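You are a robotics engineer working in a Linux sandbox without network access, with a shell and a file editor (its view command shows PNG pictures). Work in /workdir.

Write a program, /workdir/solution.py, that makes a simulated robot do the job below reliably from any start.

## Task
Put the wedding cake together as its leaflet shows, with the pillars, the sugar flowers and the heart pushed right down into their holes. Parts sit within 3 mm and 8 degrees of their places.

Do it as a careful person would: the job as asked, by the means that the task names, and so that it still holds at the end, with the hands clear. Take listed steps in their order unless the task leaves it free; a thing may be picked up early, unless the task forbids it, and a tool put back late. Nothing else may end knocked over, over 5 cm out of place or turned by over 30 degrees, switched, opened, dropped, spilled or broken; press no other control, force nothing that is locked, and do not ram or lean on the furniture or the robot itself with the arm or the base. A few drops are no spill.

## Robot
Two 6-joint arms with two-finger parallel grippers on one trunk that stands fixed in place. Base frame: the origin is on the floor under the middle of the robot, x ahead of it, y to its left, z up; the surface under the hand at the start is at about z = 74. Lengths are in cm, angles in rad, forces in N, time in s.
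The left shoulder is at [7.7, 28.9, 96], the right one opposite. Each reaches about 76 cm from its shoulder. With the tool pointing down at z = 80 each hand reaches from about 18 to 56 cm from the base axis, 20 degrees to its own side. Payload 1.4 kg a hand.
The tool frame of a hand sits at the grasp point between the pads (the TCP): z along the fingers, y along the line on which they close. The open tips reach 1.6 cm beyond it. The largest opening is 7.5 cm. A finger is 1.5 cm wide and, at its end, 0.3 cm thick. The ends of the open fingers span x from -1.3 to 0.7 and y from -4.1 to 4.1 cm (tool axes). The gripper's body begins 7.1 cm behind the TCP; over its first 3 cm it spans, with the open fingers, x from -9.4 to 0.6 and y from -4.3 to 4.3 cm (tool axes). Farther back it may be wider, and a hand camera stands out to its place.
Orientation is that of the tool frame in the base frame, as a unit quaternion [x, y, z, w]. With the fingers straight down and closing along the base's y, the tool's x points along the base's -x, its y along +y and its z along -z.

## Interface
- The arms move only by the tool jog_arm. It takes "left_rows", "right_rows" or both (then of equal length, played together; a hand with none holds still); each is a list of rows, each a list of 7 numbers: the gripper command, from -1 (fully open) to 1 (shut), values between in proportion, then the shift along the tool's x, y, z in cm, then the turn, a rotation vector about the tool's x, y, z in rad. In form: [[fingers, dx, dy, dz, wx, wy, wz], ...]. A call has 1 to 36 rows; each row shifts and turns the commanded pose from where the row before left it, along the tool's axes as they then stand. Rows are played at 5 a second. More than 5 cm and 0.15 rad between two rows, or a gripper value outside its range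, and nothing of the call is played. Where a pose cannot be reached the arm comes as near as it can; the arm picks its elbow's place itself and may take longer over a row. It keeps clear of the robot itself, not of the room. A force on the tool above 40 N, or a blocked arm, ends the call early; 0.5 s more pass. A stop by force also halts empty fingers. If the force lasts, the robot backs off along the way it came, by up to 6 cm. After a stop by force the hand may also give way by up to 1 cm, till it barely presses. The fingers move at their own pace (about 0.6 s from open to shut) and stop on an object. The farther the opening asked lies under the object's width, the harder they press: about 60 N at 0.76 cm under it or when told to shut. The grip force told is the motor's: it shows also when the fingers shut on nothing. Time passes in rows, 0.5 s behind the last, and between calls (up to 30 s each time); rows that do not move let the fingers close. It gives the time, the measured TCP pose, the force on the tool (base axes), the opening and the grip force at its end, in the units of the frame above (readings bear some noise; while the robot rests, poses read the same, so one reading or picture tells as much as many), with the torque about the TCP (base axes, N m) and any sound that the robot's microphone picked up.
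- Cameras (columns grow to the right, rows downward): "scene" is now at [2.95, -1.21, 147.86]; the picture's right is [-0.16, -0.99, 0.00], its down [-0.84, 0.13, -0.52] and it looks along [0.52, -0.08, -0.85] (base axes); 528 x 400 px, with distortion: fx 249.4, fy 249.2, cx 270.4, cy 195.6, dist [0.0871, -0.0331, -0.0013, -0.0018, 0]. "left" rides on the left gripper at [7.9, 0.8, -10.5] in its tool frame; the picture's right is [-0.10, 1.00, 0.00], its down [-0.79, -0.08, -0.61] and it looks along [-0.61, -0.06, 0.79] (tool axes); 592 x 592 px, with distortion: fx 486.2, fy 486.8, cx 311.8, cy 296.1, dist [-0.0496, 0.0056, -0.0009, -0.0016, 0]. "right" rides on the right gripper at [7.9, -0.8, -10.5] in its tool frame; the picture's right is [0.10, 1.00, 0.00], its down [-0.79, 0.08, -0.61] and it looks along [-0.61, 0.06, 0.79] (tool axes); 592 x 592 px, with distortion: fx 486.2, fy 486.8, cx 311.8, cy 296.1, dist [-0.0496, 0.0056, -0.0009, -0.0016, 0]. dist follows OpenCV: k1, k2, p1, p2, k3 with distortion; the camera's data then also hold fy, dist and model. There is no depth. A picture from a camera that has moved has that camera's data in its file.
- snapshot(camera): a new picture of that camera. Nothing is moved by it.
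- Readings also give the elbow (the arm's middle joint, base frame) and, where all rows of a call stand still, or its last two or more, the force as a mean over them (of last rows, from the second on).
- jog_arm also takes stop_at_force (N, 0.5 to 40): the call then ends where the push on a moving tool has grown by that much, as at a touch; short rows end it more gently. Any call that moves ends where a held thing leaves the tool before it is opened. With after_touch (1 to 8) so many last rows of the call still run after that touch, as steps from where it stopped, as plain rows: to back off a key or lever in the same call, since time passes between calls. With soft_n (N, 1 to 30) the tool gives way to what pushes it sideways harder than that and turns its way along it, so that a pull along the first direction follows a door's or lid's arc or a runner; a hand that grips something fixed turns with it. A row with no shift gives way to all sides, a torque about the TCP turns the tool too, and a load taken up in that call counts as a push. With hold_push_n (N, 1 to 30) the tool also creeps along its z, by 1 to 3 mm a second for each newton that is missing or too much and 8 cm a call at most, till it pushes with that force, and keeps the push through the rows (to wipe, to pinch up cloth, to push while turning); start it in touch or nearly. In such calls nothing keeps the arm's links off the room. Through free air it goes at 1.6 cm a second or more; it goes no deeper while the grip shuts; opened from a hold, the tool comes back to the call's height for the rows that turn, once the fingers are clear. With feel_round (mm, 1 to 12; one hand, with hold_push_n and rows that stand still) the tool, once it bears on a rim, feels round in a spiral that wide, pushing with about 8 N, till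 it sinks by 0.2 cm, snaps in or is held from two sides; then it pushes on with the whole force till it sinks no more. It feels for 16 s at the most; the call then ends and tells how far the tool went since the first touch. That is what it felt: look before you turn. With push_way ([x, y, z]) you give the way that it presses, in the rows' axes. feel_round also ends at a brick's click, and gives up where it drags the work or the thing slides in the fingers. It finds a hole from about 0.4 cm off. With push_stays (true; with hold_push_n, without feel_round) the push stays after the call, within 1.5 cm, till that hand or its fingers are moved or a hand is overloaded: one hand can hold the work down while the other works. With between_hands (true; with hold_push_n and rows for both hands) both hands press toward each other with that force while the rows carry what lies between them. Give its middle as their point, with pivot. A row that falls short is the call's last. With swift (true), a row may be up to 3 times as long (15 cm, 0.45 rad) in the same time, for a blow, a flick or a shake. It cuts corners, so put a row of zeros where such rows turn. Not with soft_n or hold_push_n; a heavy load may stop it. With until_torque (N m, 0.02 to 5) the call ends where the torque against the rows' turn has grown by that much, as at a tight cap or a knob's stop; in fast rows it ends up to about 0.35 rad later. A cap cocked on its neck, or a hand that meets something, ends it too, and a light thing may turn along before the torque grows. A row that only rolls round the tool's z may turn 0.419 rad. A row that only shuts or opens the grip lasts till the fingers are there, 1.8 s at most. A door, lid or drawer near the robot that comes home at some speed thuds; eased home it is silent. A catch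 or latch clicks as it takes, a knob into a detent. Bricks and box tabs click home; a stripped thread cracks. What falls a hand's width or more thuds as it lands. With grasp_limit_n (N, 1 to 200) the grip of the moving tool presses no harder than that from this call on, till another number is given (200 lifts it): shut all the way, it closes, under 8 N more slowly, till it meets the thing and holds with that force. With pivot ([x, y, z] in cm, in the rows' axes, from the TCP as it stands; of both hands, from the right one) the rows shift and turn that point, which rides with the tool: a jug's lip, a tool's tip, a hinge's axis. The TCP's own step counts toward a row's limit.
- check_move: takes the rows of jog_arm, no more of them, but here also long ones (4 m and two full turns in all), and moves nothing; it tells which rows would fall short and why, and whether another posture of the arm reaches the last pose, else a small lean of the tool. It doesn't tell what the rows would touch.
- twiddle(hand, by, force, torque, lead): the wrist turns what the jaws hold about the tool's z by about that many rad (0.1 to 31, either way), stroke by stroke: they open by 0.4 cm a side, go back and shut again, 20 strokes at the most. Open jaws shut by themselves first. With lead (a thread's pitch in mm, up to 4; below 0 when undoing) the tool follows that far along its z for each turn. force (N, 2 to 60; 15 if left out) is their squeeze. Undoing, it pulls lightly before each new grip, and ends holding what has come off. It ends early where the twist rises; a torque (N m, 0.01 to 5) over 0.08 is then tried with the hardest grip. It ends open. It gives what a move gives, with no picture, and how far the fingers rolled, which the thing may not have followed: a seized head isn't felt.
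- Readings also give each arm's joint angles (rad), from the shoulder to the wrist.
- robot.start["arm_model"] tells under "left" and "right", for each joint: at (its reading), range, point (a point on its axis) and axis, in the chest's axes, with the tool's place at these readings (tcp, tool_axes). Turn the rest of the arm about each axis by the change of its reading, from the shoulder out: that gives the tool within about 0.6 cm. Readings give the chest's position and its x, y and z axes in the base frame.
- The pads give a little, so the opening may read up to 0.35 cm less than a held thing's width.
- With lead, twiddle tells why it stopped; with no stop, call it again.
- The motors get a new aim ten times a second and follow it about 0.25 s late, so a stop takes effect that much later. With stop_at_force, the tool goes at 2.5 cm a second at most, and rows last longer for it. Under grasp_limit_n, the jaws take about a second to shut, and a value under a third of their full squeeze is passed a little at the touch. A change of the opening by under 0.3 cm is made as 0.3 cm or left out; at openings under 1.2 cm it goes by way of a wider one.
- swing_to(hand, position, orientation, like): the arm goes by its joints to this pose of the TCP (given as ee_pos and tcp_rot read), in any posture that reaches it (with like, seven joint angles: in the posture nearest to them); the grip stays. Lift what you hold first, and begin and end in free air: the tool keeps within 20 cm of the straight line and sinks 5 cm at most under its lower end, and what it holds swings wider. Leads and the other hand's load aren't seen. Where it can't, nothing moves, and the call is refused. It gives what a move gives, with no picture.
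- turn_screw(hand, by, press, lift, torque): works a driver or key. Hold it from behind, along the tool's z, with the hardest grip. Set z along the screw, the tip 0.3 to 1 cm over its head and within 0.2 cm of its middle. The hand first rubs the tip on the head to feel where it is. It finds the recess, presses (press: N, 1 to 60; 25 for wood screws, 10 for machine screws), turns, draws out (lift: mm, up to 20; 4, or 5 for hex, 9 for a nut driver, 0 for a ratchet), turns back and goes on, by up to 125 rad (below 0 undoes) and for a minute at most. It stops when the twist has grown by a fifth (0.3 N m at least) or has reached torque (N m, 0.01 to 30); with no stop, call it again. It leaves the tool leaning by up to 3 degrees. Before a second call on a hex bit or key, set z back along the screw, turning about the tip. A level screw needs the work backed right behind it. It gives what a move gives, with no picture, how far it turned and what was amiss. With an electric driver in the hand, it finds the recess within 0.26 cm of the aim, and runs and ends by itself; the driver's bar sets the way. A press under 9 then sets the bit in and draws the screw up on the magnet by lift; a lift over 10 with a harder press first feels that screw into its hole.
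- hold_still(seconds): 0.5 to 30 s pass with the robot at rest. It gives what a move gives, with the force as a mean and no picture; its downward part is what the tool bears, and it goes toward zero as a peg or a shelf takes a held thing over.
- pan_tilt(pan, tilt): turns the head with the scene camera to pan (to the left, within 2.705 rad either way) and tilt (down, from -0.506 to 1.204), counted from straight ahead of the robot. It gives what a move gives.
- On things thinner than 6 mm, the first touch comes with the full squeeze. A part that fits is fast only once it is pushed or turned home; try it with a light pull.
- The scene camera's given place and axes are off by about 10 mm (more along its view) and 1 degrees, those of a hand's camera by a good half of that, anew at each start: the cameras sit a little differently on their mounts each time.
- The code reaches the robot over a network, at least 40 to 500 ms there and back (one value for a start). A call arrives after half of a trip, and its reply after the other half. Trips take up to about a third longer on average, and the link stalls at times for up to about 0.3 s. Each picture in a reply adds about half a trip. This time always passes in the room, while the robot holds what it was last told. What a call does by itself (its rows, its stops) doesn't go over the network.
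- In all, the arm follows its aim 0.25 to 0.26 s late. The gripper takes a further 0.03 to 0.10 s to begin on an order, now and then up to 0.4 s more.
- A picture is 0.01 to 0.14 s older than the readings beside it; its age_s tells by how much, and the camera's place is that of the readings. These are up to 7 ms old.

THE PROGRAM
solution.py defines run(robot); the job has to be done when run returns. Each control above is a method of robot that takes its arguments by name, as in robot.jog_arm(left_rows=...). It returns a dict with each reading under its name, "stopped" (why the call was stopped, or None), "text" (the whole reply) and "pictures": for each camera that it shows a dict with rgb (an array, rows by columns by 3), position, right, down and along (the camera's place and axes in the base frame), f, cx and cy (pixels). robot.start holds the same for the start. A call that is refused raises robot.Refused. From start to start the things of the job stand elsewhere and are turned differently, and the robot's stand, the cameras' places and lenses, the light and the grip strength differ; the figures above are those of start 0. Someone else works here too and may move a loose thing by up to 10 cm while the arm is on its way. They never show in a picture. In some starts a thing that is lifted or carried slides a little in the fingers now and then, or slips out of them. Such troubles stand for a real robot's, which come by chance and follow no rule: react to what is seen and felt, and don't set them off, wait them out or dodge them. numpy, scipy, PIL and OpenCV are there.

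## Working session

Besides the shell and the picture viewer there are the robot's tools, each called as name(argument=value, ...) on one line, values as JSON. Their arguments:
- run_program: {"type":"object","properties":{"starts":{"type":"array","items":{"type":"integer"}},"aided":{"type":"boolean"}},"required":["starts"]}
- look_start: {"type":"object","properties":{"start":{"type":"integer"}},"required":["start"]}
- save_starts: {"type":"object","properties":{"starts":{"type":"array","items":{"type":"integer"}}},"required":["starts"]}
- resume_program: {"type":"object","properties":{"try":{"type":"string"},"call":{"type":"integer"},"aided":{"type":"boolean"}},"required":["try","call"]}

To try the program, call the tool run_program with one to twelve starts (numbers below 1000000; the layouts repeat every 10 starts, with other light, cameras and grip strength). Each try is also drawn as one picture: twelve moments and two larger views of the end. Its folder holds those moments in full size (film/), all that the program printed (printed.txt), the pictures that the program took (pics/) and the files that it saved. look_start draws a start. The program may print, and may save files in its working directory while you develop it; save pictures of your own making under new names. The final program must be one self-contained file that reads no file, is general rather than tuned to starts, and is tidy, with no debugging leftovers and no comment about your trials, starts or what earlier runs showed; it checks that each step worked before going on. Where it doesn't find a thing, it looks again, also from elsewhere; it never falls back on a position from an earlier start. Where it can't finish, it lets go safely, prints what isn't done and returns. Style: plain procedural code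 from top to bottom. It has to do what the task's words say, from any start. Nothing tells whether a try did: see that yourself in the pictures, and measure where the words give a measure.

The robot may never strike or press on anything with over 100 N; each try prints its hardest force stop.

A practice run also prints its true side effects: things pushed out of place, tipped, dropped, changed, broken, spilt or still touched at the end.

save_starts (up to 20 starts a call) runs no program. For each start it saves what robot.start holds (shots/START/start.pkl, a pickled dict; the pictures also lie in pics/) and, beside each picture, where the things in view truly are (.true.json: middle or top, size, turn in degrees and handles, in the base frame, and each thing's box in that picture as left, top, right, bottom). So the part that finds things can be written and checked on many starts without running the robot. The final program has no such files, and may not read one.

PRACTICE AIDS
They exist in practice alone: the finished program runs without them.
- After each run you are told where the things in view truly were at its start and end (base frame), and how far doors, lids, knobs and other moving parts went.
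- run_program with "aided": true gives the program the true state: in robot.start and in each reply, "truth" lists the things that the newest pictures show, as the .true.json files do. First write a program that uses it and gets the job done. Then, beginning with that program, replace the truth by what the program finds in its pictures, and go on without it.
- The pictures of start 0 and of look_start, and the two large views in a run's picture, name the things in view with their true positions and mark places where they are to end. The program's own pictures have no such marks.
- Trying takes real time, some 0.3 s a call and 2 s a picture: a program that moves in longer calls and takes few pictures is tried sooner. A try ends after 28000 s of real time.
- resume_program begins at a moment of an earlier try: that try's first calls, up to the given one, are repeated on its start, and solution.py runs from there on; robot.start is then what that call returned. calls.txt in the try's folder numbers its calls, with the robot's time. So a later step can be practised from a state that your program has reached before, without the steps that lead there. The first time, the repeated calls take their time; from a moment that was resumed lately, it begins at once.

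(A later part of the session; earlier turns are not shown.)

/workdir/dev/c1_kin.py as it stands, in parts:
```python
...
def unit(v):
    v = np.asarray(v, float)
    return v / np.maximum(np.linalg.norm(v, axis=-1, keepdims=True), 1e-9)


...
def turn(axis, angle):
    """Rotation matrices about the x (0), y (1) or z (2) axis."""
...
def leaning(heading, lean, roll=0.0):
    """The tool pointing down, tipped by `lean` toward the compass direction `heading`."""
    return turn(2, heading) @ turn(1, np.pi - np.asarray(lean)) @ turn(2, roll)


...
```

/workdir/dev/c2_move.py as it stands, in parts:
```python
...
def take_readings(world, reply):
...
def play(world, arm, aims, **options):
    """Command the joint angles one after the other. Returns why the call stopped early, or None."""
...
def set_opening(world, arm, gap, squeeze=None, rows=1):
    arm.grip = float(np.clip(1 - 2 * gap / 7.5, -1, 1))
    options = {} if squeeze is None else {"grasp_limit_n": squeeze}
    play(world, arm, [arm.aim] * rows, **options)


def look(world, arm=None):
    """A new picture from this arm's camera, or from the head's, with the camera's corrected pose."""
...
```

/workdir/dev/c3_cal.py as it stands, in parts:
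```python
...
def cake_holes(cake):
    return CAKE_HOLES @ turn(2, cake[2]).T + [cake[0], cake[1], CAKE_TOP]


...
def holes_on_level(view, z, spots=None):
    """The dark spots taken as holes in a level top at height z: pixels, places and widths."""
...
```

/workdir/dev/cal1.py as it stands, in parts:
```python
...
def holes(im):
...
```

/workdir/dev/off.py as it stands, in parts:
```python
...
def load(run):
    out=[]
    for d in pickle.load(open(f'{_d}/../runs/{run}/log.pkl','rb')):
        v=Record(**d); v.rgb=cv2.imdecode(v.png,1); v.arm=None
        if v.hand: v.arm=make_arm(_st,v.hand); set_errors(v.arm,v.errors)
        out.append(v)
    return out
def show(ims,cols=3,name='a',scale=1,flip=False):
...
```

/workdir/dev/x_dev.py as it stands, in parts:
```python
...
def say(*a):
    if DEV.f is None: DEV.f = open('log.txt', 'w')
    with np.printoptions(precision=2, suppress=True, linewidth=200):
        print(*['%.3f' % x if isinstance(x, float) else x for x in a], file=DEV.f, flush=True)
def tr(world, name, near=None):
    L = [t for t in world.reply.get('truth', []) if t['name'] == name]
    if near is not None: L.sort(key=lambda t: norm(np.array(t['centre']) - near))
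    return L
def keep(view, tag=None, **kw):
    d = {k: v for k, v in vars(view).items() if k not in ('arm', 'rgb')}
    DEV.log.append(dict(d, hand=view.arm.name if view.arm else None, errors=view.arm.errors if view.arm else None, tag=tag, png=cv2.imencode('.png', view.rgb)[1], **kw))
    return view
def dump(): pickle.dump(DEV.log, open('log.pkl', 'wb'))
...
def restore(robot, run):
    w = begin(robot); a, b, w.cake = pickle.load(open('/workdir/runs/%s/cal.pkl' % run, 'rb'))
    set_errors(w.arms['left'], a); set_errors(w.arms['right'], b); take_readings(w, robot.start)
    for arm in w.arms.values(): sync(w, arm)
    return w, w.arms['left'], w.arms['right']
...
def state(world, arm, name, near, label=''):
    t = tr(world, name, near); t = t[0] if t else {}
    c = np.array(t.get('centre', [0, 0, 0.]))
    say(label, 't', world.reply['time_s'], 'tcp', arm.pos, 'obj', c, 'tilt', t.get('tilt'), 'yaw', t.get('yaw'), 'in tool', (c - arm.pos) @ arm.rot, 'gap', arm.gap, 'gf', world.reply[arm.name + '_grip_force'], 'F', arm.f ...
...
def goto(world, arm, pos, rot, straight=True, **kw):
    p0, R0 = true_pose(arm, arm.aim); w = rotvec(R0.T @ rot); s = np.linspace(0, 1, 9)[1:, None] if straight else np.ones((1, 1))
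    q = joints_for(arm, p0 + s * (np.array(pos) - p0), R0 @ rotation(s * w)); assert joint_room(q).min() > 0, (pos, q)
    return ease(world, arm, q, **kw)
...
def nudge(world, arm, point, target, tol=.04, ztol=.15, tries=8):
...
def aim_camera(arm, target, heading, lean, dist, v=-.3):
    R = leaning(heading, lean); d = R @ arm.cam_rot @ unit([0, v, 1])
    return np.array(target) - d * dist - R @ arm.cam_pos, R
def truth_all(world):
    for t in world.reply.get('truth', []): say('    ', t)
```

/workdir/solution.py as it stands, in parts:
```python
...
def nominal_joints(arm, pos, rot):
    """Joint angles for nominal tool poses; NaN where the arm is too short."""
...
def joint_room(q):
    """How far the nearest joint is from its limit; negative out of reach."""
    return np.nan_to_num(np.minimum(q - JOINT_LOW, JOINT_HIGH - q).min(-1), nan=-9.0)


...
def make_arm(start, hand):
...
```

resume_program(try="runs/006_start3", call=52, aided=true)

```text
start 3: the program crashed; ended at 96 s after 24 calls; force stops 0; side effects: cake mid broken; cake mid is still touched; picture: runs/012_start3/film.png
truly, at the start (base frame, cm): bottom cake tier middle [45.5, -5.0, 78.1], turned -90.0 degrees; middle cake tier middle [50.0, 17.9, 78.7], turned -71.0 degrees; top cake tier middle [31.9, 24.1, 76.6], turned -147.0 degrees; cake pillar middle [37.3, 36.9, 80.7], turned -97.0 degrees; pillar collar middle [62.3, 21.3, 74.8], turned -114.0 degrees; cake pillar middle [43.2, 36.2, 80.7], turned -97.0 degrees; pillar collar middle [32.2, 10.3, 74.8], turned 9.0 degrees; cake pillar middle [49.2, 35.6, 80.7], turned -97.0 degrees; pillar collar middle [29.9, 35.9, 74.8], turned 8.0 degrees; sugar rose middle [49.6, -43.0, 76.2], turned 149.0 degrees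; sugar rose middle [50.2, -24.1, 76.2], turned -104.0 degrees; sugar rose middle [28.6, -50.0, 75.0], turned -96.0 degrees; sugar rose middle [27.5, 4.6, 76.2], turned -7.0 degrees; sugar rose middle [32.9, -42.2, 76.1], turned 58.0 degrees; sugar rose middle [43.8, -28.0, 77.0], turned -90.0 degrees; sugar rosebud middle [28.7, -4.0, 76.1], turned -23.0 degrees
truly, at the end (base frame, cm): bottom cake tier middle [45.5, -5.0, 78.1], turned -90.0 degrees; middle cake tier middle [43.2, 16.5, 103.0], turned -73.0 degrees; top cake tier middle [31.9, 24.1, 76.6], turned -147.0 degrees; cake pillar middle [37.3, 36.9, 80.7], turned -97.0 degrees; pillar collar middle [62.3, 21.3, 74.8], turned -114.0 degrees; cake pillar middle [43.2, 36.2, 80.7], turned -97.0 degrees; pillar collar middle [32.2, 10.3, 74.8], turned 9.0 degrees; cake pillar middle [49.2, 35.6, 80.7], turned -97.0 degrees; pillar collar middle [29.9, 35.9, 74.8], turned 8.0 degrees; sugar rose middle [28.6, -50.0, 75.0], turned -96.0 degrees; sugar rose middle [27.5, 4.6, 76.2], turned -7.0 degrees; sugar rose middle [32.9, -42.2, 76.1], turned 58.0 degrees; sugar rosebud middle [28.7, -4.0, 76.1], turned -23.0 degrees; large sugar rose middle [27.0, -46.7, 75.8], turned -26.0 degrees; pillar holder middle [43.2, 36.2, 75.7], turned -97.0 degrees; flower holder middle [38.3, -30.6, 75.6], turned -90.0 degrees
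Traceback (most recent call last):
  File "solution.py", line 500, in run
    goto(w, L, show_at + [0, 0, 16] - rot @ G, rot, speed=.5)
    ~~~~^^^^^^^^^^^^^^^^^^^^^^^^^^^^^^^^^^^^^^^^^^^^^^^^^^^^^
  File "solution.py", line 464, in goto
    q = joints_for(arm, p0 + s * (np.array(pos) - p0), R0 @ rotation(s * w)); assert joint_room(q).min() > 0, (pos, q)
                                                                                     ^^^^^^^^^^^^^^^^^^^^^^^
AssertionError: (array([ 43.73284087,  16.05415584, 115.6447427 ]), array([[-0.36372255,  0.44169342,  0.60455221,  1.7086705 , -0.07037095,
        -0.13816318],
       [-0.36350353,  0.47652464,  0.5052162 ,  1.77309621, -0.07028731,
        -0.13796059],
       [-0.36328453,  0.5234939 ,  0.38185337,  1.84938947, -0.07020368,
        -0.13775802],
       [-0.36306556,  0.5998396 ,  0.199106  ,  1.95564146, -0.07012006,
        -0.13755547],
       [        nan,         nan,         nan,         nan,         nan,
                nan],
       [        nan,         nan,         nan,         nan,         nan,
                nan],
       [        nan,         nan,         nan,         nan,         nan,
                nan],
       [        nan,         nan,         nan,         nan,         nan,
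                nan]]))
```

```bash
cd /workdir; cat runs/012_start3/log.txt | cut -c1-260 | grep -v "'name': '\(sugar\|cake pi\|pillar\)"; dev/o <<'E'
V=load('012_start3'); print([(i,v.tag,v.hand) for i,v in enumerate(V)])
show([v.rgb for v in V[1:]],3,flip=True,scale=1)
E
```

```text
(2, array([0.09, 0.  , 0.25]))
before t 80.700 tcp [43.36 23.14 82.5 ] obj [43.7 23.1 78.7] tilt 0 yaw -70.000 in tool [1.1  0.01 3.65] gap 4.000 gf 0.100 F [ 1.8 -0.1 -0.6] [] None
gripped t 82.500 tcp [43.35 23.15 82.53] obj [43.7 23.  78.8] tilt 0 yaw -71.000 in tool [ 1.04 -0.1   3.6 ] gap 0.650 gf 51.800 F [0.5 0.5 0.3] [] None
lifted t 86.300 tcp [ 42.92  23.18 103.1 ] obj [42.8 23.3 99.5] tilt 2 yaw -72.000 in tool [1.33 0.08 3.34] gap 0.400 gf 51.700 F [-3.   0.1 -8.2] [] None
[ -4.83  22.65  24.9   11.65 -10.15  -9.58]
shown t 93.100 tcp [ 43.31  16.32 106.77] obj [ 43.2  16.5 103. ] tilt 1 yaw -73.000 in tool [1.45 0.15 3.48] gap 0.400 gf 51.800 F [-5.7  2.5 -8.9] [] None
shown t 95.500 tcp [ 43.31  16.31 106.78] obj [ 43.2  16.5 103. ] tilt 1 yaw -73.000 in tool [1.46 0.16 3.49] gap 0.400 gf 52.300 F [-5.1  1.4 -7.9] [] NoneTraceback (most recent call last):
  File "<string>", line 1, in <module>
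    exec(open('/workdir/dev/off.py').read().replace('os.path.dirname(os.path.abspath(__file__))','"/workdir/dev"'));import sys;exec(sys.stdin.read())
                                                                                                                               ~~~~^^^^^^^^^^^^^^^^^^
  File "<string>", line 1, in <module>
    exec(open('/workdir/dev/off.py').read().replace('os.path.dirname(os.path.abspath(__file__))','"/workdir/dev"'));import sys;exec(sys.stdin.read())
      ^^^^^^^^^^^^^^^^^^
  File "<string>", line 9, in load
FileNotFoundError: [Errno 2] No such file or directory: '/workdir/dev/../runs/012_start3/log.pkl'
```

View /workdir/v/a.png

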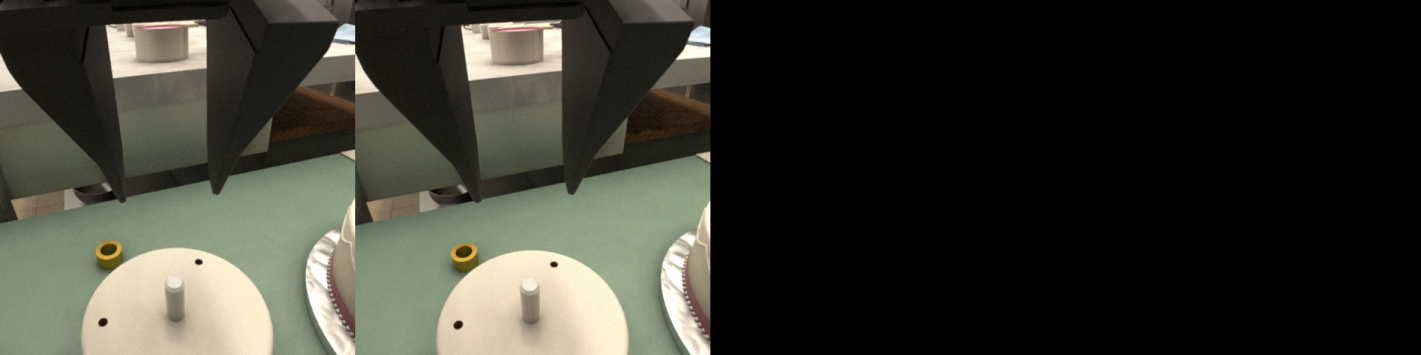

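```bash
cd /workdir; ls runs/012_start3/pics | grep png; tail -26 runs/012_start3/calls.txt; dev/o <<'E'
import glob
F=sorted(glob.glob('runs/012_start3/pics/*.png'))[-5:]
show([cv2.imread(f)[:,:,::-1] for f in F],3,flip=True,scale=1)
E
```

```text
069_left.png
076_left.png
084_left.png
090_right.png
092_right.png
093_left.png
51 56.3 s snapshot
52 60.5 s jog_arm
53 61.3 s swing_to
54 62.1 s swing_to
55 66.0 s jog_arm
56 67.0 s jog_arm
57 67.2 s snapshot
58 69.0 s jog_arm
59 70.6 s jog_arm
60 72.7 s jog_arm
61 73.4 s jog_arm
62 73.5 s snapshot
63 75.4 s jog_arm
64 77.0 s jog_arm
65 78.2 s jog_arm
66 79.5 s jog_arm
67 80.7 s jog_arm
68 82.5 s jog_arm
69 82.6 s snapshot
70 86.3 s jog_arm
71 88.5 s jog_arm
72 93.1 s jog_arm
73 93.2 s snapshot
74 95.5 s jog_arm
75 95.5 s snapshot
76 95.7 s snapshot
```

View /workdir/v/a.png

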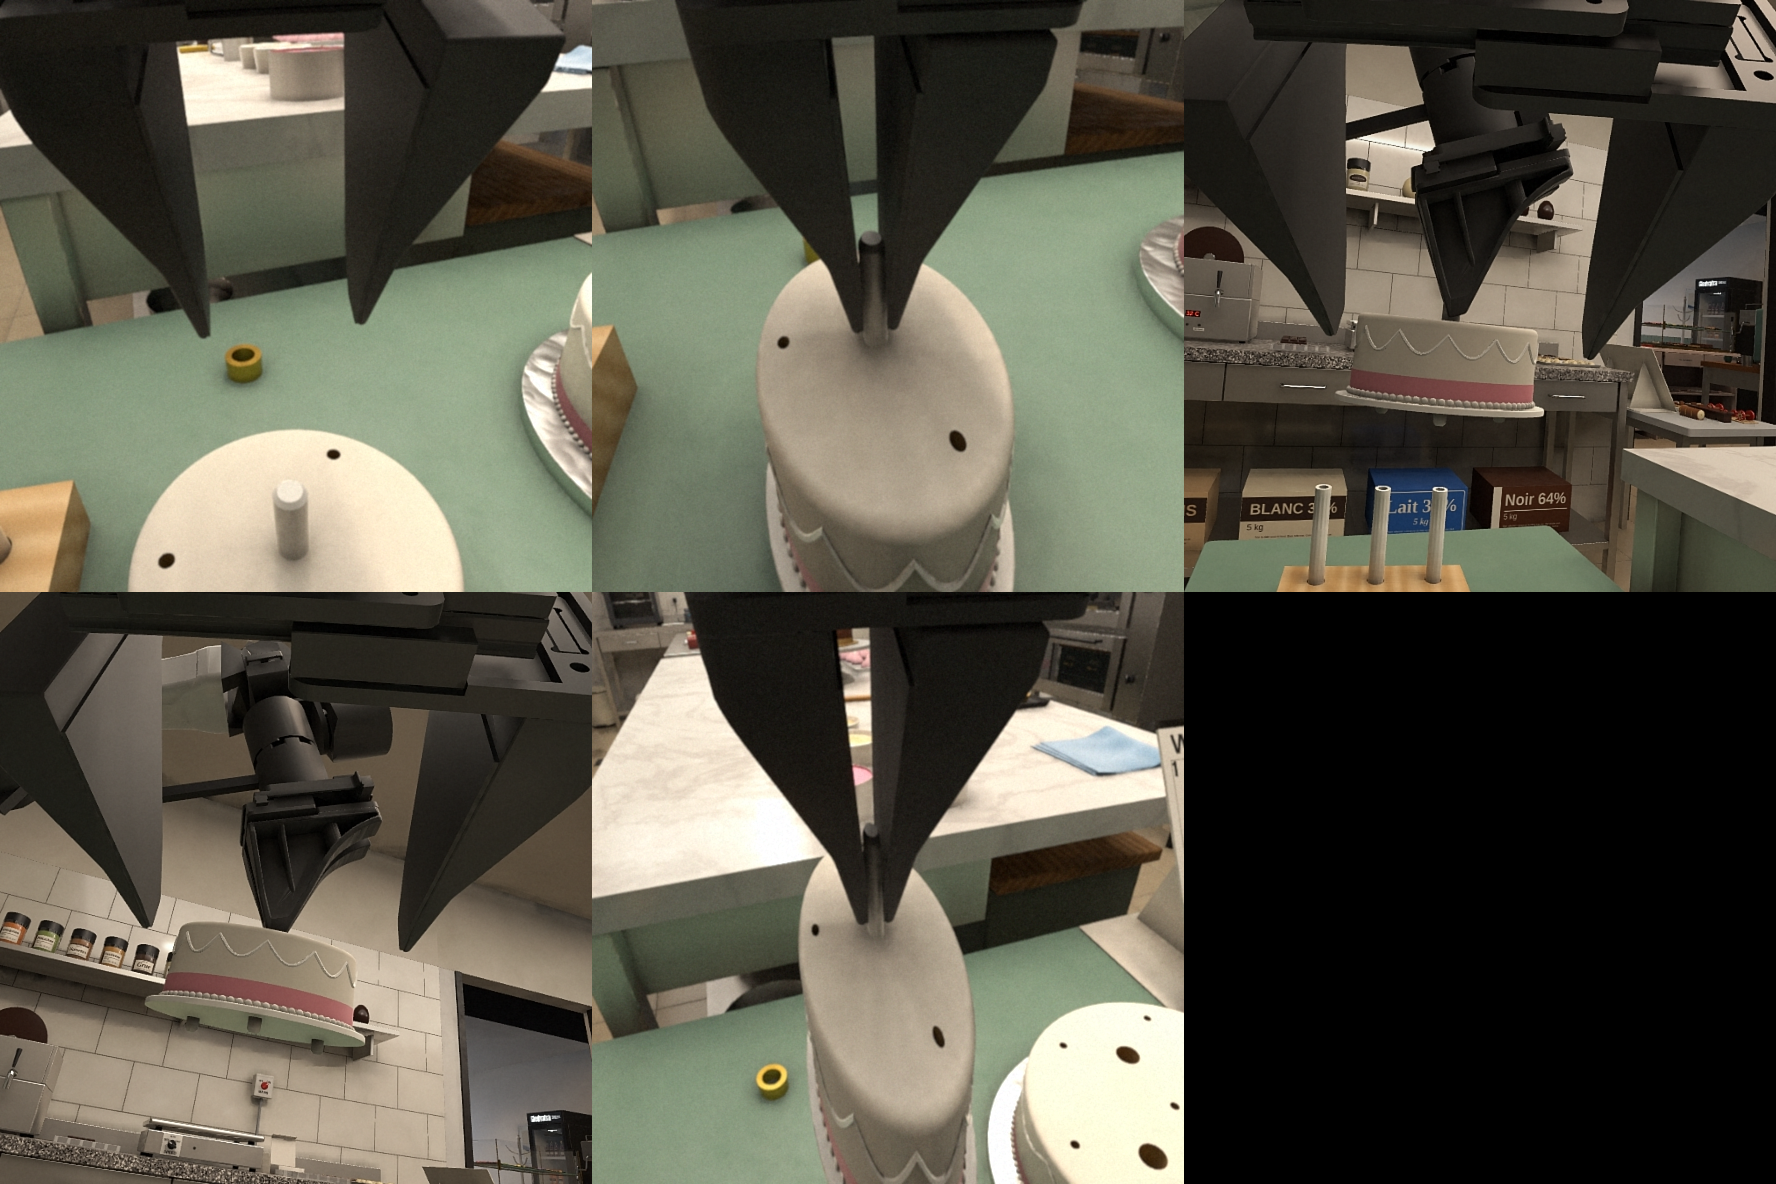

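```bash
cd /workdir; cat > dev/e8.py <<'E'
FORCES = [3, 4, 5, 6, 7]
def run(robot):
    w, L, R = restore(robot, '006_start3'); G = np.array([0, 0, .7]); name = 'middle cake tier'; rot = leaning(-.2, .4)
    H = np.array([43.7, 23.1, 82.1]); p = H - rot @ G
    set_opening(w, L, 2); goto(w, L, p, rot); say(nudge(w, L, G, H, .06, tries=4))
    def spots(tag):
        v = keep(look(w, L), tag); px, pl, wd = holes_on_level(v, 80.7 + L.pos[2] - z0); say('   holes', ((pl - L.pos - L.rot @ G) @ turn(2, -.2))[:, :2].ravel(), wd)
    z0 = L.pos[2]; spots('free')
    for f in FORCES:
        set_opening(w, L, 0, f, 1); state(w, L, name, H, 'gripped %g' % f); z0 = L.pos[2]; spots('g')
        goto(w, L, p + [0, 0, 4], rot, speed=.3); state(w, L, name, H, 'lifted'); spots('l')
        take_readings(w, robot.hold_still(seconds=5)); state(w, L, name, H, 'later'); spots('l')
        goto(w, L, p, rot, speed=.3); set_opening(w, L, 2); state(w, L, name, H, 'released'); z0 = L.pos[2]; spots('r'); dump()
        H[:2] = tr(w, name)[0]['centre'][:2]; p = H - rot @ G; nudge(w, L, G, H, .06, tries=3)
    goto(w, L, p + [0, 0, 6], rot)
E
./mk dev/c1_kin.py dev/c2_move.py dev/c3_cal.py dev/x_dev.py dev/e8.py
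```

```text
(no output)
```

resume_program(try="runs/012_start3", call=67, aided=true)

```text
start 3: the program ran to its end; ended at 179 s after 70 calls; force stops 0; side effects: none; picture: runs/013_start3/film.png
truly, at the start (base frame, cm): bottom cake tier middle [45.5, -5.0, 78.1], turned -90.0 degrees; middle cake tier middle [50.0, 17.9, 78.7], turned -71.0 degrees; top cake tier middle [31.9, 24.1, 76.6], turned -147.0 degrees; cake pillar middle [37.3, 36.9, 80.7], turned -97.0 degrees; pillar collar middle [62.3, 21.3, 74.8], turned -114.0 degrees; cake pillar middle [43.2, 36.2, 80.7], turned -97.0 degrees; pillar collar middle [32.2, 10.3, 74.8], turned 9.0 degrees; cake pillar middle [49.2, 35.6, 80.7], turned -97.0 degrees; pillar collar middle [29.9, 35.9, 74.8], turned 8.0 degrees; sugar rose middle [49.6, -43.0, 76.2], turned 149.0 degrees; sugar rose middle [50.2, -24.1, 76.2], turned -104.0 degrees; sugar rose middle [28.6, -50.0, 75.0], turned -96.0 degrees; sugar rose middle [27.5, 4.6, 76.2], turned -7.0 degrees; sugar rose middle [32.9, -42.2, 76.1], turned 58.0 degrees; sugar rose middle [43.8, -28.0, 77.0], turned -90.0 degrees; sugar rosebud middle [28.7, -4.0, 76.1], turned -23.0 degrees
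truly, at the end (base frame, cm): bottom cake tier middle [45.5, -5.0, 78.1], turned -90.0 degrees; middle cake tier middle [40.4, 23.7, 78.7], turned -79.0 degrees; top cake tier middle [30.0, 24.1, 76.6], turned -141.0 degrees; cake pillar middle [37.3, 36.9, 80.7], turned -97.0 degrees; pillar collar middle [62.3, 21.3, 74.8], turned -114.0 degrees; cake pillar middle [43.2, 36.2, 80.7], turned -97.0 degrees; pillar collar middle [32.2, 10.3, 74.8], turned 9.0 degrees; cake pillar middle [49.2, 35.6, 80.7], turned -97.0 degrees; pillar collar middle [29.9, 35.9, 74.8], turned 8.0 degrees; sugar rose middle [49.6, -43.0, 76.2], turned 149.0 degrees; sugar rose middle [50.2, -24.1, 76.2], turned -104.0 degrees; sugar rose middle [28.6, -50.0, 75.0], turned -96.0 degrees; sugar rose middle [27.5, 4.6, 76.2], turned -7.0 degrees; sugar rose middle [32.9, -42.2, 76.1], turned 58.0 degrees; sugar rose middle [43.8, -28.0, 77.0], turned -90.0 degrees; sugar rosebud middle [28.7, -4.0, 76.1], turned -23.0 degrees
```

```bash
cd /workdir; cat runs/013_start3/log.txt | cut -c1-200
```

```text
(3, array([ 0.02, -0.11,  0.13]))
   holes [-4.29 -2.41 -0.53  4.48] [0.59 0.59]
gripped 3 t 91.900 tcp [43.42 23.2  82.65] obj [43.7 23.1 78.7] tilt 0 yaw -70.000 in tool [ 1.21 -0.1   3.77] gap 1.100 gf 2.700 F [ 0.3  0.4 -0.2] [] None
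   holes [-4.31 -2.18 -0.52  4.09] [0.56 0.57]
lifted t 94.300 tcp [41.89 23.46 84.47] obj [42.3 23.3 78.8] tilt 0 yaw -70.000 in tool [ 1.43 -0.09  5.5 ] gap 1.120 gf 3.700 F [ 0.8 -0.7 -6.1] [] None
   holes [-5.21 -1.79 -2.13  3.65] [0.47 0.48]
later t 100.100 tcp [42.01 23.44 84.81] obj [42.3 23.3 78.7] tilt 0 yaw -70.000 in tool [ 1.72 -0.1   5.87] gap 1.100 gf 2.400 F [ 0.1  0.4 -4. ] [] None
   holes [-5.49 -1.69 -2.5   3.43] [0.45 0.46]
released t 103.700 tcp [44.15 22.99 83.81] obj [43.3 23.1 78.7] tilt 0 yaw -73.000 in tool [ 2.91 -0.07  4.29] gap 2.000 gf 0.000 F [-0.2  0.   0. ] [] None
   holes [-5.52 -2.25 -1.44  4.57] [0.59 0.6 ]
gripped 4 t 108.900 tcp [43.46 23.08 83.31] obj [43.3 23.1 78.7] tilt 0 yaw -73.000 in tool [ 1.89 -0.02  4.2 ] gap 1.120 gf 7.000 F [ 0.6 -1.4 -0.4] [] None
   holes [-4.59 -2.13 -0.41  4.36] [0.58 0.59]
lifted t 111.300 tcp [43.09 23.17 86.66] obj [42.  23.3 78.7] tilt 0 yaw -79.000 in tool [ 4.08 -0.09  6.92] gap 0.000 gf 26.900 F [ 0.1 -0.1 -1.7] ['stopped in row 8 (left hand): the held thing left 
   holes [-4.01  3.39 -1.73 -1.75] [0.41 0.42]
later t 117.100 tcp [43.07 23.15 86.62] obj [42.  23.3 78.7] tilt 0 yaw -79.000 in tool [ 4.05 -0.07  6.89] gap 0.000 gf 26.300 F [-0.2  0.8 -0.3] [] None
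   holes [-4.02  3.42 -1.74 -1.76  3.04  1.43] [0.42 0.42 1.66]
released t 120.500 tcp [43.36 23.15 83.59] obj [42.  23.3 78.7] tilt 0 yaw -79.000 in tool [ 3.19 -0.12  3.94] gap 2.000 gf 0.000 F [ 0.4 -0.2  2.1] [] None
   holes [ -6.29  -1.82  -1.58   4.52   1.61  -2.73  77.47 -53.91] [0.59 0.59 0.6  7.5 ]
gripped 5 t 126.300 tcp [41.52 23.44 82.55] obj [42.  23.3 78.8] tilt 0 yaw -79.000 in tool [ 0.72 -0.04  3.72] gap 1.020 gf 16.200 F [-0.7  0.6 -0.2] [] None
   holes [-4.39 -1.62  0.37  3.92] [0.56 0.55]
lifted t 128.700 tcp [40.9  23.49 84.79] obj [41.4 23.4 80.8] tilt 1 yaw -79.000 in tool [0.84 0.01 3.93] gap 1.000 gf 4.900 F [ 4.   0.1 -5.7] [] None
   holes [-4.67 -1.41  0.12  3.84] [0.54 0.55]
later t 134.500 tcp [40.86 23.5  84.81] obj [41.3 23.4 80.5] tilt 1 yaw -79.000 in tool [ 1.   -0.01  4.21] gap 1.000 gf 4.400 F [ 3.3 -0.7 -5.4] [] None
   holes [-4.88 -1.33 -0.28  3.73] [0.52 0.53]
released t 138.700 tcp [40.94 23.56 83.29] obj [41.4 23.5 78.7] tilt 0 yaw -80.000 in tool [1.23 0.02 4.45] gap 2.000 gf 0.000 F [0.3 0.4 0.2] [] None
   holes [-4.52 -1.69  0.34  4.5 ] [0.59 0.59]
gripped 6 t 143.900 tcp [41.03 23.66 82.55] obj [41.4 23.5 78.8] tilt 0 yaw -80.000 in tool [ 0.96 -0.12  3.65] gap 1.150 gf 6.000 F [-0.1  1.8 -0.1] [] None
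   holes [-4.59 -1.64  0.31  4.36] [0.59 0.59]
lifted t 146.300 tcp [39.5  23.94 84.42] obj [39.8 23.8 79.3] tilt 2 yaw -79.000 in tool [ 1.31 -0.09  4.96] gap 1.100 gf 4.700 F [-0.3 -0.3 -7.3] [] None
   holes [-5.51 -1.32 -1.27  3.74  1.52 -2.17] [0.49 0.51 0.51]
later t 152.100 tcp [39.71 23.91 84.75] obj [39.9 23.8 78.8] tilt 0 yaw -79.000 in tool [ 1.72 -0.09  5.7 ] gap 0.930 gf 7.300 F [ 1.2 -0.5 -7.2] [] None
   holes [-5.84 -1.   -2.02  2.97  0.44 -1.59] [0.42 0.42 0.42]
released t 156.400 tcp [41.13 23.58 84.23] obj [41.3 23.5 78.7] tilt 0 yaw -79.000 in tool [ 2.01 -0.07  5.15] gap 2.020 gf 0.100 F [-0.4  0.   0.3] [] None
   holes [-4.76 -1.68  0.06  4.28  3.17 -2.63] [0.57 0.57 0.57]
gripped 7 t 161.600 tcp [40.91 23.64 82.53] obj [41.3 23.5 78.8] tilt 0 yaw -79.000 in tool [ 0.96 -0.07  3.63] gap 1.000 gf 20.100 F [ 0.7 -0.5 -0.1] [] None
   holes [-4.7  -1.46  0.02  3.72] [0.54 0.53]
lifted t 164.000 tcp [39.47 23.88 84.44] obj [39.6 23.8 80.5] tilt 1 yaw -79.000 in tool [ 1.1  -0.06  3.79] gap 0.930 gf 6.600 F [ 0.5  0.5 -7.4] [] None
   holes [-4.68 -1.4  -0.    3.52] [0.52 0.51]
later t 169.700 tcp [39.54 23.86 84.53] obj [39.6 23.8 80.6] tilt 1 yaw -79.000 in tool [ 1.16 -0.05  3.76] gap 0.930 gf 6.700 F [ 0.4  0.3 -6.8] [] None
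   holes [-4.7  -1.4  -0.04  3.51] [0.52 0.52]
released t 173.600 tcp [40.06 23.8  82.74] obj [40.4 23.7 78.7] tilt 0 yaw -79.000 in tool [ 1.07 -0.03  3.91] gap 2.020 gf 0.100 F [0.7 0.4 0.6] [] None
   holes [-4.59 -1.67  0.22  4.27] [0.58 0.58]
```

View /workdir/v/m0.png

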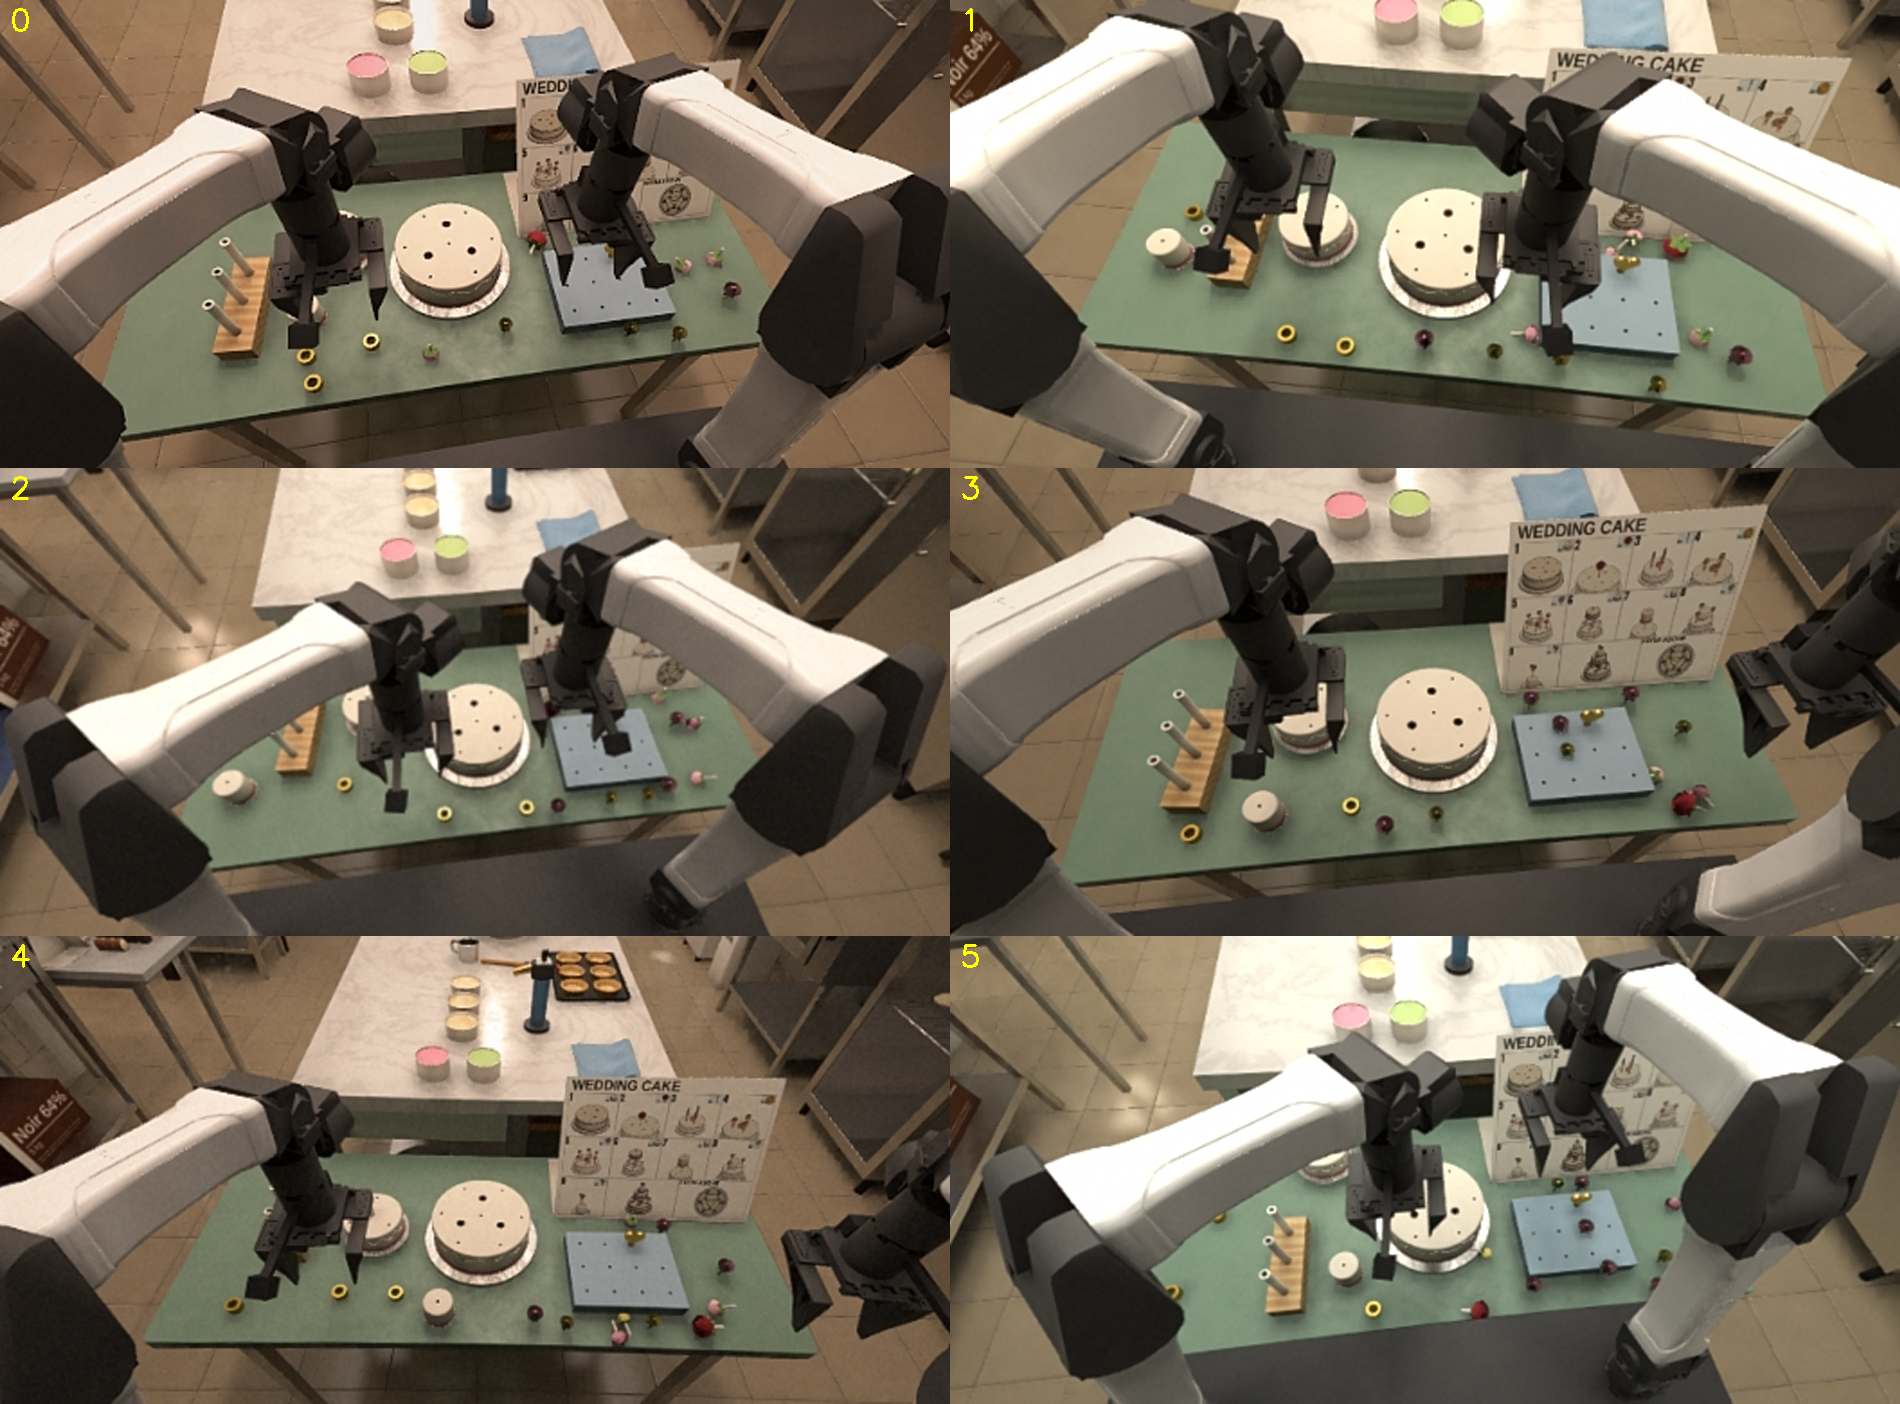

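```bash
cd /workdir; cat shots/*/pics/*.true.json | grep -o '"name": "[^"]*"' | sort | uniq -c; python3 - <<'E'
import json,glob
for s in range(10):
    T={}
    for f in glob.glob(f'shots/{s}/pics/*.true.json')+glob.glob(f'shots/{s+10}/pics/*.true.json'):
        for t in json.load(open(f))['things']:
            if 'holder' in t['name'] or 'leaf' in t['name'] or 'heart' in t['name']: T[t['name']]=t
    print(s,[(k,t['centre'],t['size'],t['yaw']) for k,t in T.items()])
E
```

```text
     60 "name": "bottom cake tier"
    147 "name": "cake pillar"
      3 "name": "heart topper"
     12 "name": "large sugar rose"
     60 "name": "middle cake tier"
    180 "name": "pillar collar"
    351 "name": "sugar rose"
     87 "name": "sugar rosebud"
     60 "name": "top cake tier"
0 []
1 []
2 []
3 []
4 []
5 []
6 []
7 [('heart topper', [49.5, -40.1, 78.4], [4.2, 1.2, 5.6], -90.0)]
8 []
9 []
```

```bash
cd /workdir; cat > dev/e9.py <<'E'
def run(robot):
    w, L, R = restore(robot, '006_start3'); G = np.array([0, 0, .7]); holes = cake_holes(w.cake); name = 'cake pillar'
    goto(w, L, L.pos + [0, 0, 12], leaning(-.2, .4))
    goto(w, R, *aim_camera(R, [45.5, -5, 85], .9, .45, 34), False)
    for src, hole in (([37.3, 36.9], 8), ([43.2, 36.2], 6), ([49.2, 35.6], 7)):
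        H = np.array([*src, 85.]); rot = leaning(-.3, .45); p = H - rot @ G
        goto(w, L, p + [0, 0, 15], rot, False); set_opening(w, L, 3.5); goto(w, L, p, rot); say(nudge(w, L, G, H, .1, tries=3)); keep(look(w, L), name)
        set_opening(w, L, 0, 200, 2); state(w, L, name, H, 'gripped')
        goto(w, L, p + [0, 0, 16], rot); keep(look(w, L), name); state(w, L, name, L.pos, 'lifted')
        t = tr(w, name, L.pos)[0]; c = np.array(t['centre']); g = L.pos + L.rot @ G
        tip = (c + unit(c - g) * 0 - [0, 0, 6.25] - L.pos) @ L.rot; say('tip', tip); hole = holes[hole]
        rot = leaning(-.7, .45)
        goto(w, L, hole - rot @ tip + [0, 0, 11], rot, False); goto(w, L, hole - rot @ tip + [0, 0, 1], rot)
        say(nudge(w, L, tip, hole + [0, 0, .6], .06, .3, tries=4)); keep(look(w, L), 'over'); keep(look(w, R), 'over')
        for dz in (.5, 1.5, 2.5, 3.5, 4.5, 5.5):
            goto(w, L, hole - rot @ tip - [0, 0, dz], rot, speed=.4); state(w, L, name, L.pos, 'down %g' % dz); say('     tip', L.pos + L.rot @ tip - hole)
            if (L.pos + L.rot @ tip - hole)[2] + dz > 1.8: break
        keep(look(w, R), 'down'); play(w, L, [L.q.copy()] * 2); set_opening(w, L, 3.5, rows=1); goto(w, L, L.pos + [0, 0, 10], rot); state(w, L, name, hole, 'released'); dump()
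    keep(look(w, L), 'end'); keep(look(w, R), 'end'); dump(); truth_all(w)
E
./mk dev/c1_kin.py dev/c2_move.py dev/c3_cal.py dev/x_dev.py dev/e9.py
```

```text
(no output)
```

resume_program(try="runs/012_start3", call=62, aided=true)

```text
start 3: the program crashed; ended at 93 s after 13 calls; force stops 0; side effects: cake pillar1 is still touched; picture: runs/014_start3/film.png
truly, at the start (base frame, cm): bottom cake tier middle [45.5, -5.0, 78.1], turned -90.0 degrees; middle cake tier middle [50.0, 17.9, 78.7], turned -71.0 degrees; top cake tier middle [31.9, 24.1, 76.6], turned -147.0 degrees; cake pillar middle [37.3, 36.9, 80.7], turned -97.0 degrees; pillar collar middle [62.3, 21.3, 74.8], turned -114.0 degrees; cake pillar middle [43.2, 36.2, 80.7], turned -97.0 degrees; pillar collar middle [32.2, 10.3, 74.8], turned 9.0 degrees; cake pillar middle [49.2, 35.6, 80.7], turned -97.0 degrees; pillar collar middle [29.9, 35.9, 74.8], turned 8.0 degrees; sugar rose middle [49.6, -43.0, 76.2], turned 149.0 degrees; sugar rose middle [50.2, -24.1, 76.2], turned -104.0 degrees; sugar rose middle [28.6, -50.0, 75.0], turned -96.0 degrees; sugar rose middle [27.5, 4.6, 76.2], turned -7.0 degrees; sugar rose middle [32.9, -42.2, 76.1], turned 58.0 degrees; sugar rose middle [43.8, -28.0, 77.0], turned -90.0 degrees; sugar rosebud middle [28.7, -4.0, 76.1], turned -23.0 degrees
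truly, at the end (base frame, cm): bottom cake tier middle [45.5, -5.0, 78.1], turned -90.0 degrees; middle cake tier middle [43.7, 23.1, 78.7], turned -70.0 degrees; top cake tier middle [31.9, 24.1, 76.6], turned -147.0 degrees; cake pillar middle [37.0, 37.0, 96.1], turned -96.0 degrees; pillar collar middle [62.3, 21.3, 74.8], turned -114.0 degrees; cake pillar middle [43.3, 36.3, 80.7], turned -97.0 degrees; pillar collar middle [32.2, 10.3, 74.8], turned 9.0 degrees; cake pillar middle [49.2, 35.6, 80.7], turned -97.0 degrees; pillar collar middle [29.9, 35.9, 74.8], turned 8.0 degrees; sugar rose middle [49.6, -43.0, 76.2], turned 149.0 degrees; sugar rose middle [50.2, -24.1, 76.2], turned -104.0 degrees; sugar rose middle [28.6, -50.0, 75.0], turned -96.0 degrees; sugar rose middle [27.5, 4.6, 76.2], turned -7.0 degrees; sugar rose middle [32.9, -42.2, 76.1], turned 58.0 degrees; sugar rose middle [43.8, -28.0, 77.0], turned -90.0 degrees; sugar rosebud middle [28.7, -4.0, 76.1], turned -23.0 degrees
Traceback (most recent call last):
  File "solution.py", line 497, in run
    goto(w, L, hole - rot @ tip + [0, 0, 11], rot, False); goto(w, L, hole - rot @ tip + [0, 0, 1], rot)
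    ~~~~^^^^^^^^^^^^^^^^^^^^^^^^^^^^^^^^^^^^^^^^^^^^^^^^^
  File "solution.py", line 464, in goto
    q = joints_for(arm, p0 + s * (np.array(pos) - p0), R0 @ rotation(s * w)); assert joint_room(q).min() > 0, (pos, q)
                                                                                     ^^^^^^^^^^^^^^^^^^^^^^^
AssertionError: (array([ 43.18778555,  -9.01499032, 104.20376205]), array([[nan, nan, nan, nan, nan, nan]]))
```

```bash
cd /workdir; cat runs/014_start3/log.txt | cut -c1-200 | grep -v "'name': '\(sugar\|pillar c\)";  dev/o <<'E'
V=load('014_start3'); print([(i,v.tag,v.hand) for i,v in enumerate(V)])
show([v.rgb for v in V[:5]+V[12:]],5,flip=True,scale=.65)
E
```

```text
(2, array([-0.01,  0.05,  0.14]))
gripped t 90.800 tcp [37.02 36.95 85.5 ] obj [37.3 37.  80.8] tilt 1 yaw -97.000 in tool [1.77 0.19 4.35] gap 1.480 gf 51.900 F [-0.4  0.1  0.2] [] None
lifted t 93.200 tcp [ 37.25  36.94 100.85] obj [37.  37.  96.1] tilt 1 yaw -96.000 in tool [2.25 0.04 4.19] gap 1.480 gf 51.700 F [-0.4  0.5 -1.6] [] None
tip [4.9  0.13 9.85]Traceback (most recent call last):
  File "<string>", line 1, in <module>
    exec(open('/workdir/dev/off.py').read().replace('os.path.dirname(os.path.abspath(__file__))','"/workdir/dev"'));import sys;exec(sys.stdin.read())
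                                                                                                                               ~~~~^^^^^^^^^^^^^^^^^^
  File "<string>", line 1, in <module>
    exec(open('/workdir/dev/off.py').read().replace('os.path.dirname(os.path.abspath(__file__))','"/workdir/dev"'));import sys;exec(sys.stdin.read())
      ^^^^^^^^^^^^^^^^^^
  File "<string>", line 9, in load
FileNotFoundError: [Errno 2] No such file or directory: '/workdir/dev/../runs/014_start3/log.pkl'
```

View /workdir/v/a.png

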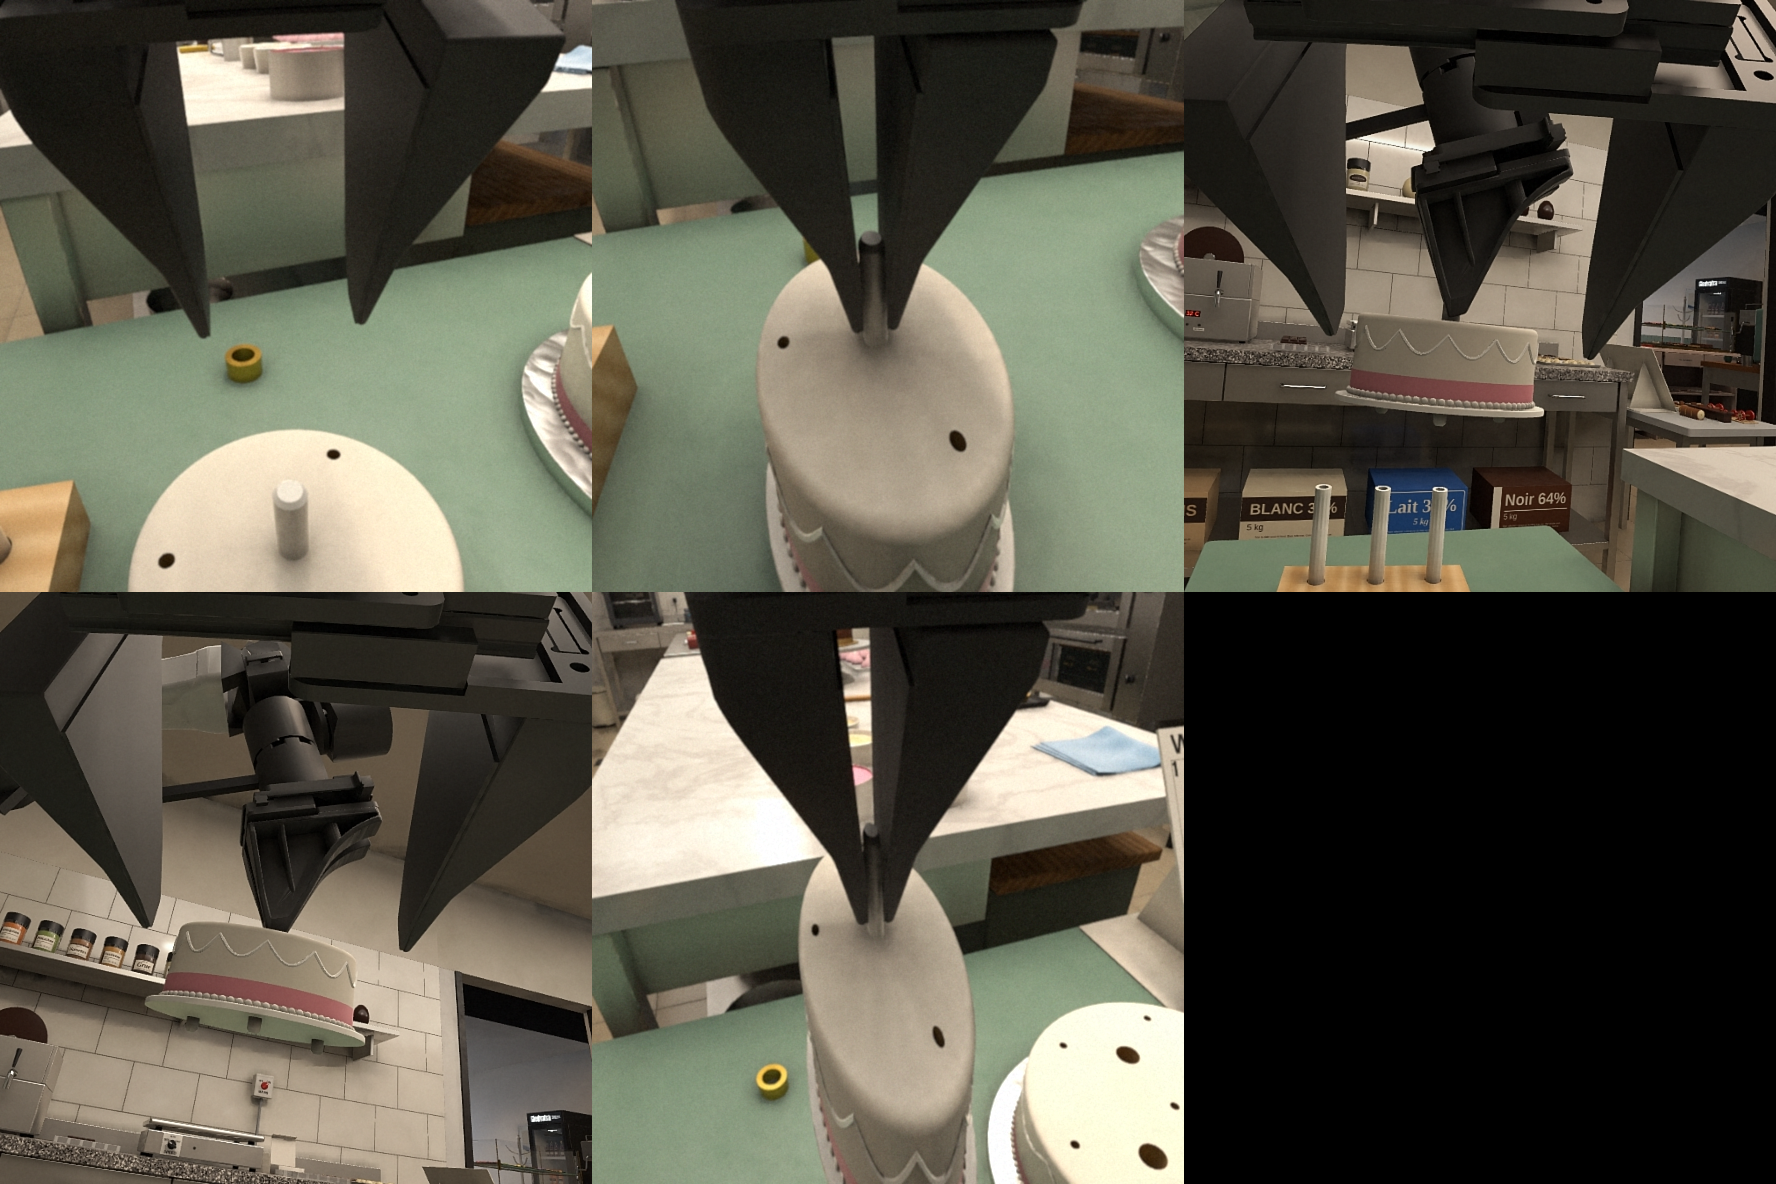

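```bash
cd /workdir; cat > dev/z_end.py <<'E'
_run = run
def run(robot):
    try: _run(robot)
    finally: dump()
E
cat > mk <<'E'
#!/bin/bash
cd /workdir; cat dev/c[0-9]*_*.py dev/x_dev.py "$@" dev/z_end.py > /workdir/solution.py; python3 -m py_compile solution.py; rm -f v/a.png
E
sed -i 's/rot = leaning(-.3, .45)/rot = leaning(-.3, .62)/; s/rot = leaning(-.7, .45)/rot = leaning(-.7, .62)/; s/hole - rot @ tip + \[0, 0, 11\]/hole - rot @ tip + [0, 0, 10.5 if hole[1] < -6 else 7]/' dev/e9.py; sed -i 's/(\[37.3, 36.9\], 8), (\[43.2, 36.2\], 6), (\[49.2, 35.6\], 7)/([37.3, 36.9], 8), ([43.2, 36.2], 6), ([49.2, 35.6], 7)/' dev/e9.py; ./mk dev/e9.py; dev/o <<'E'
L=make_arm(_st,'left')
for p in ([43.2,-9,104],[50.1,-5,101],[45.5,-5,103]):
  print(joint_room(nominal_joints(L,np.array(p),leaning(-.7,.62))))
E
```

```text
0.20358027792031502
-9.0
0.47283735663966575
```

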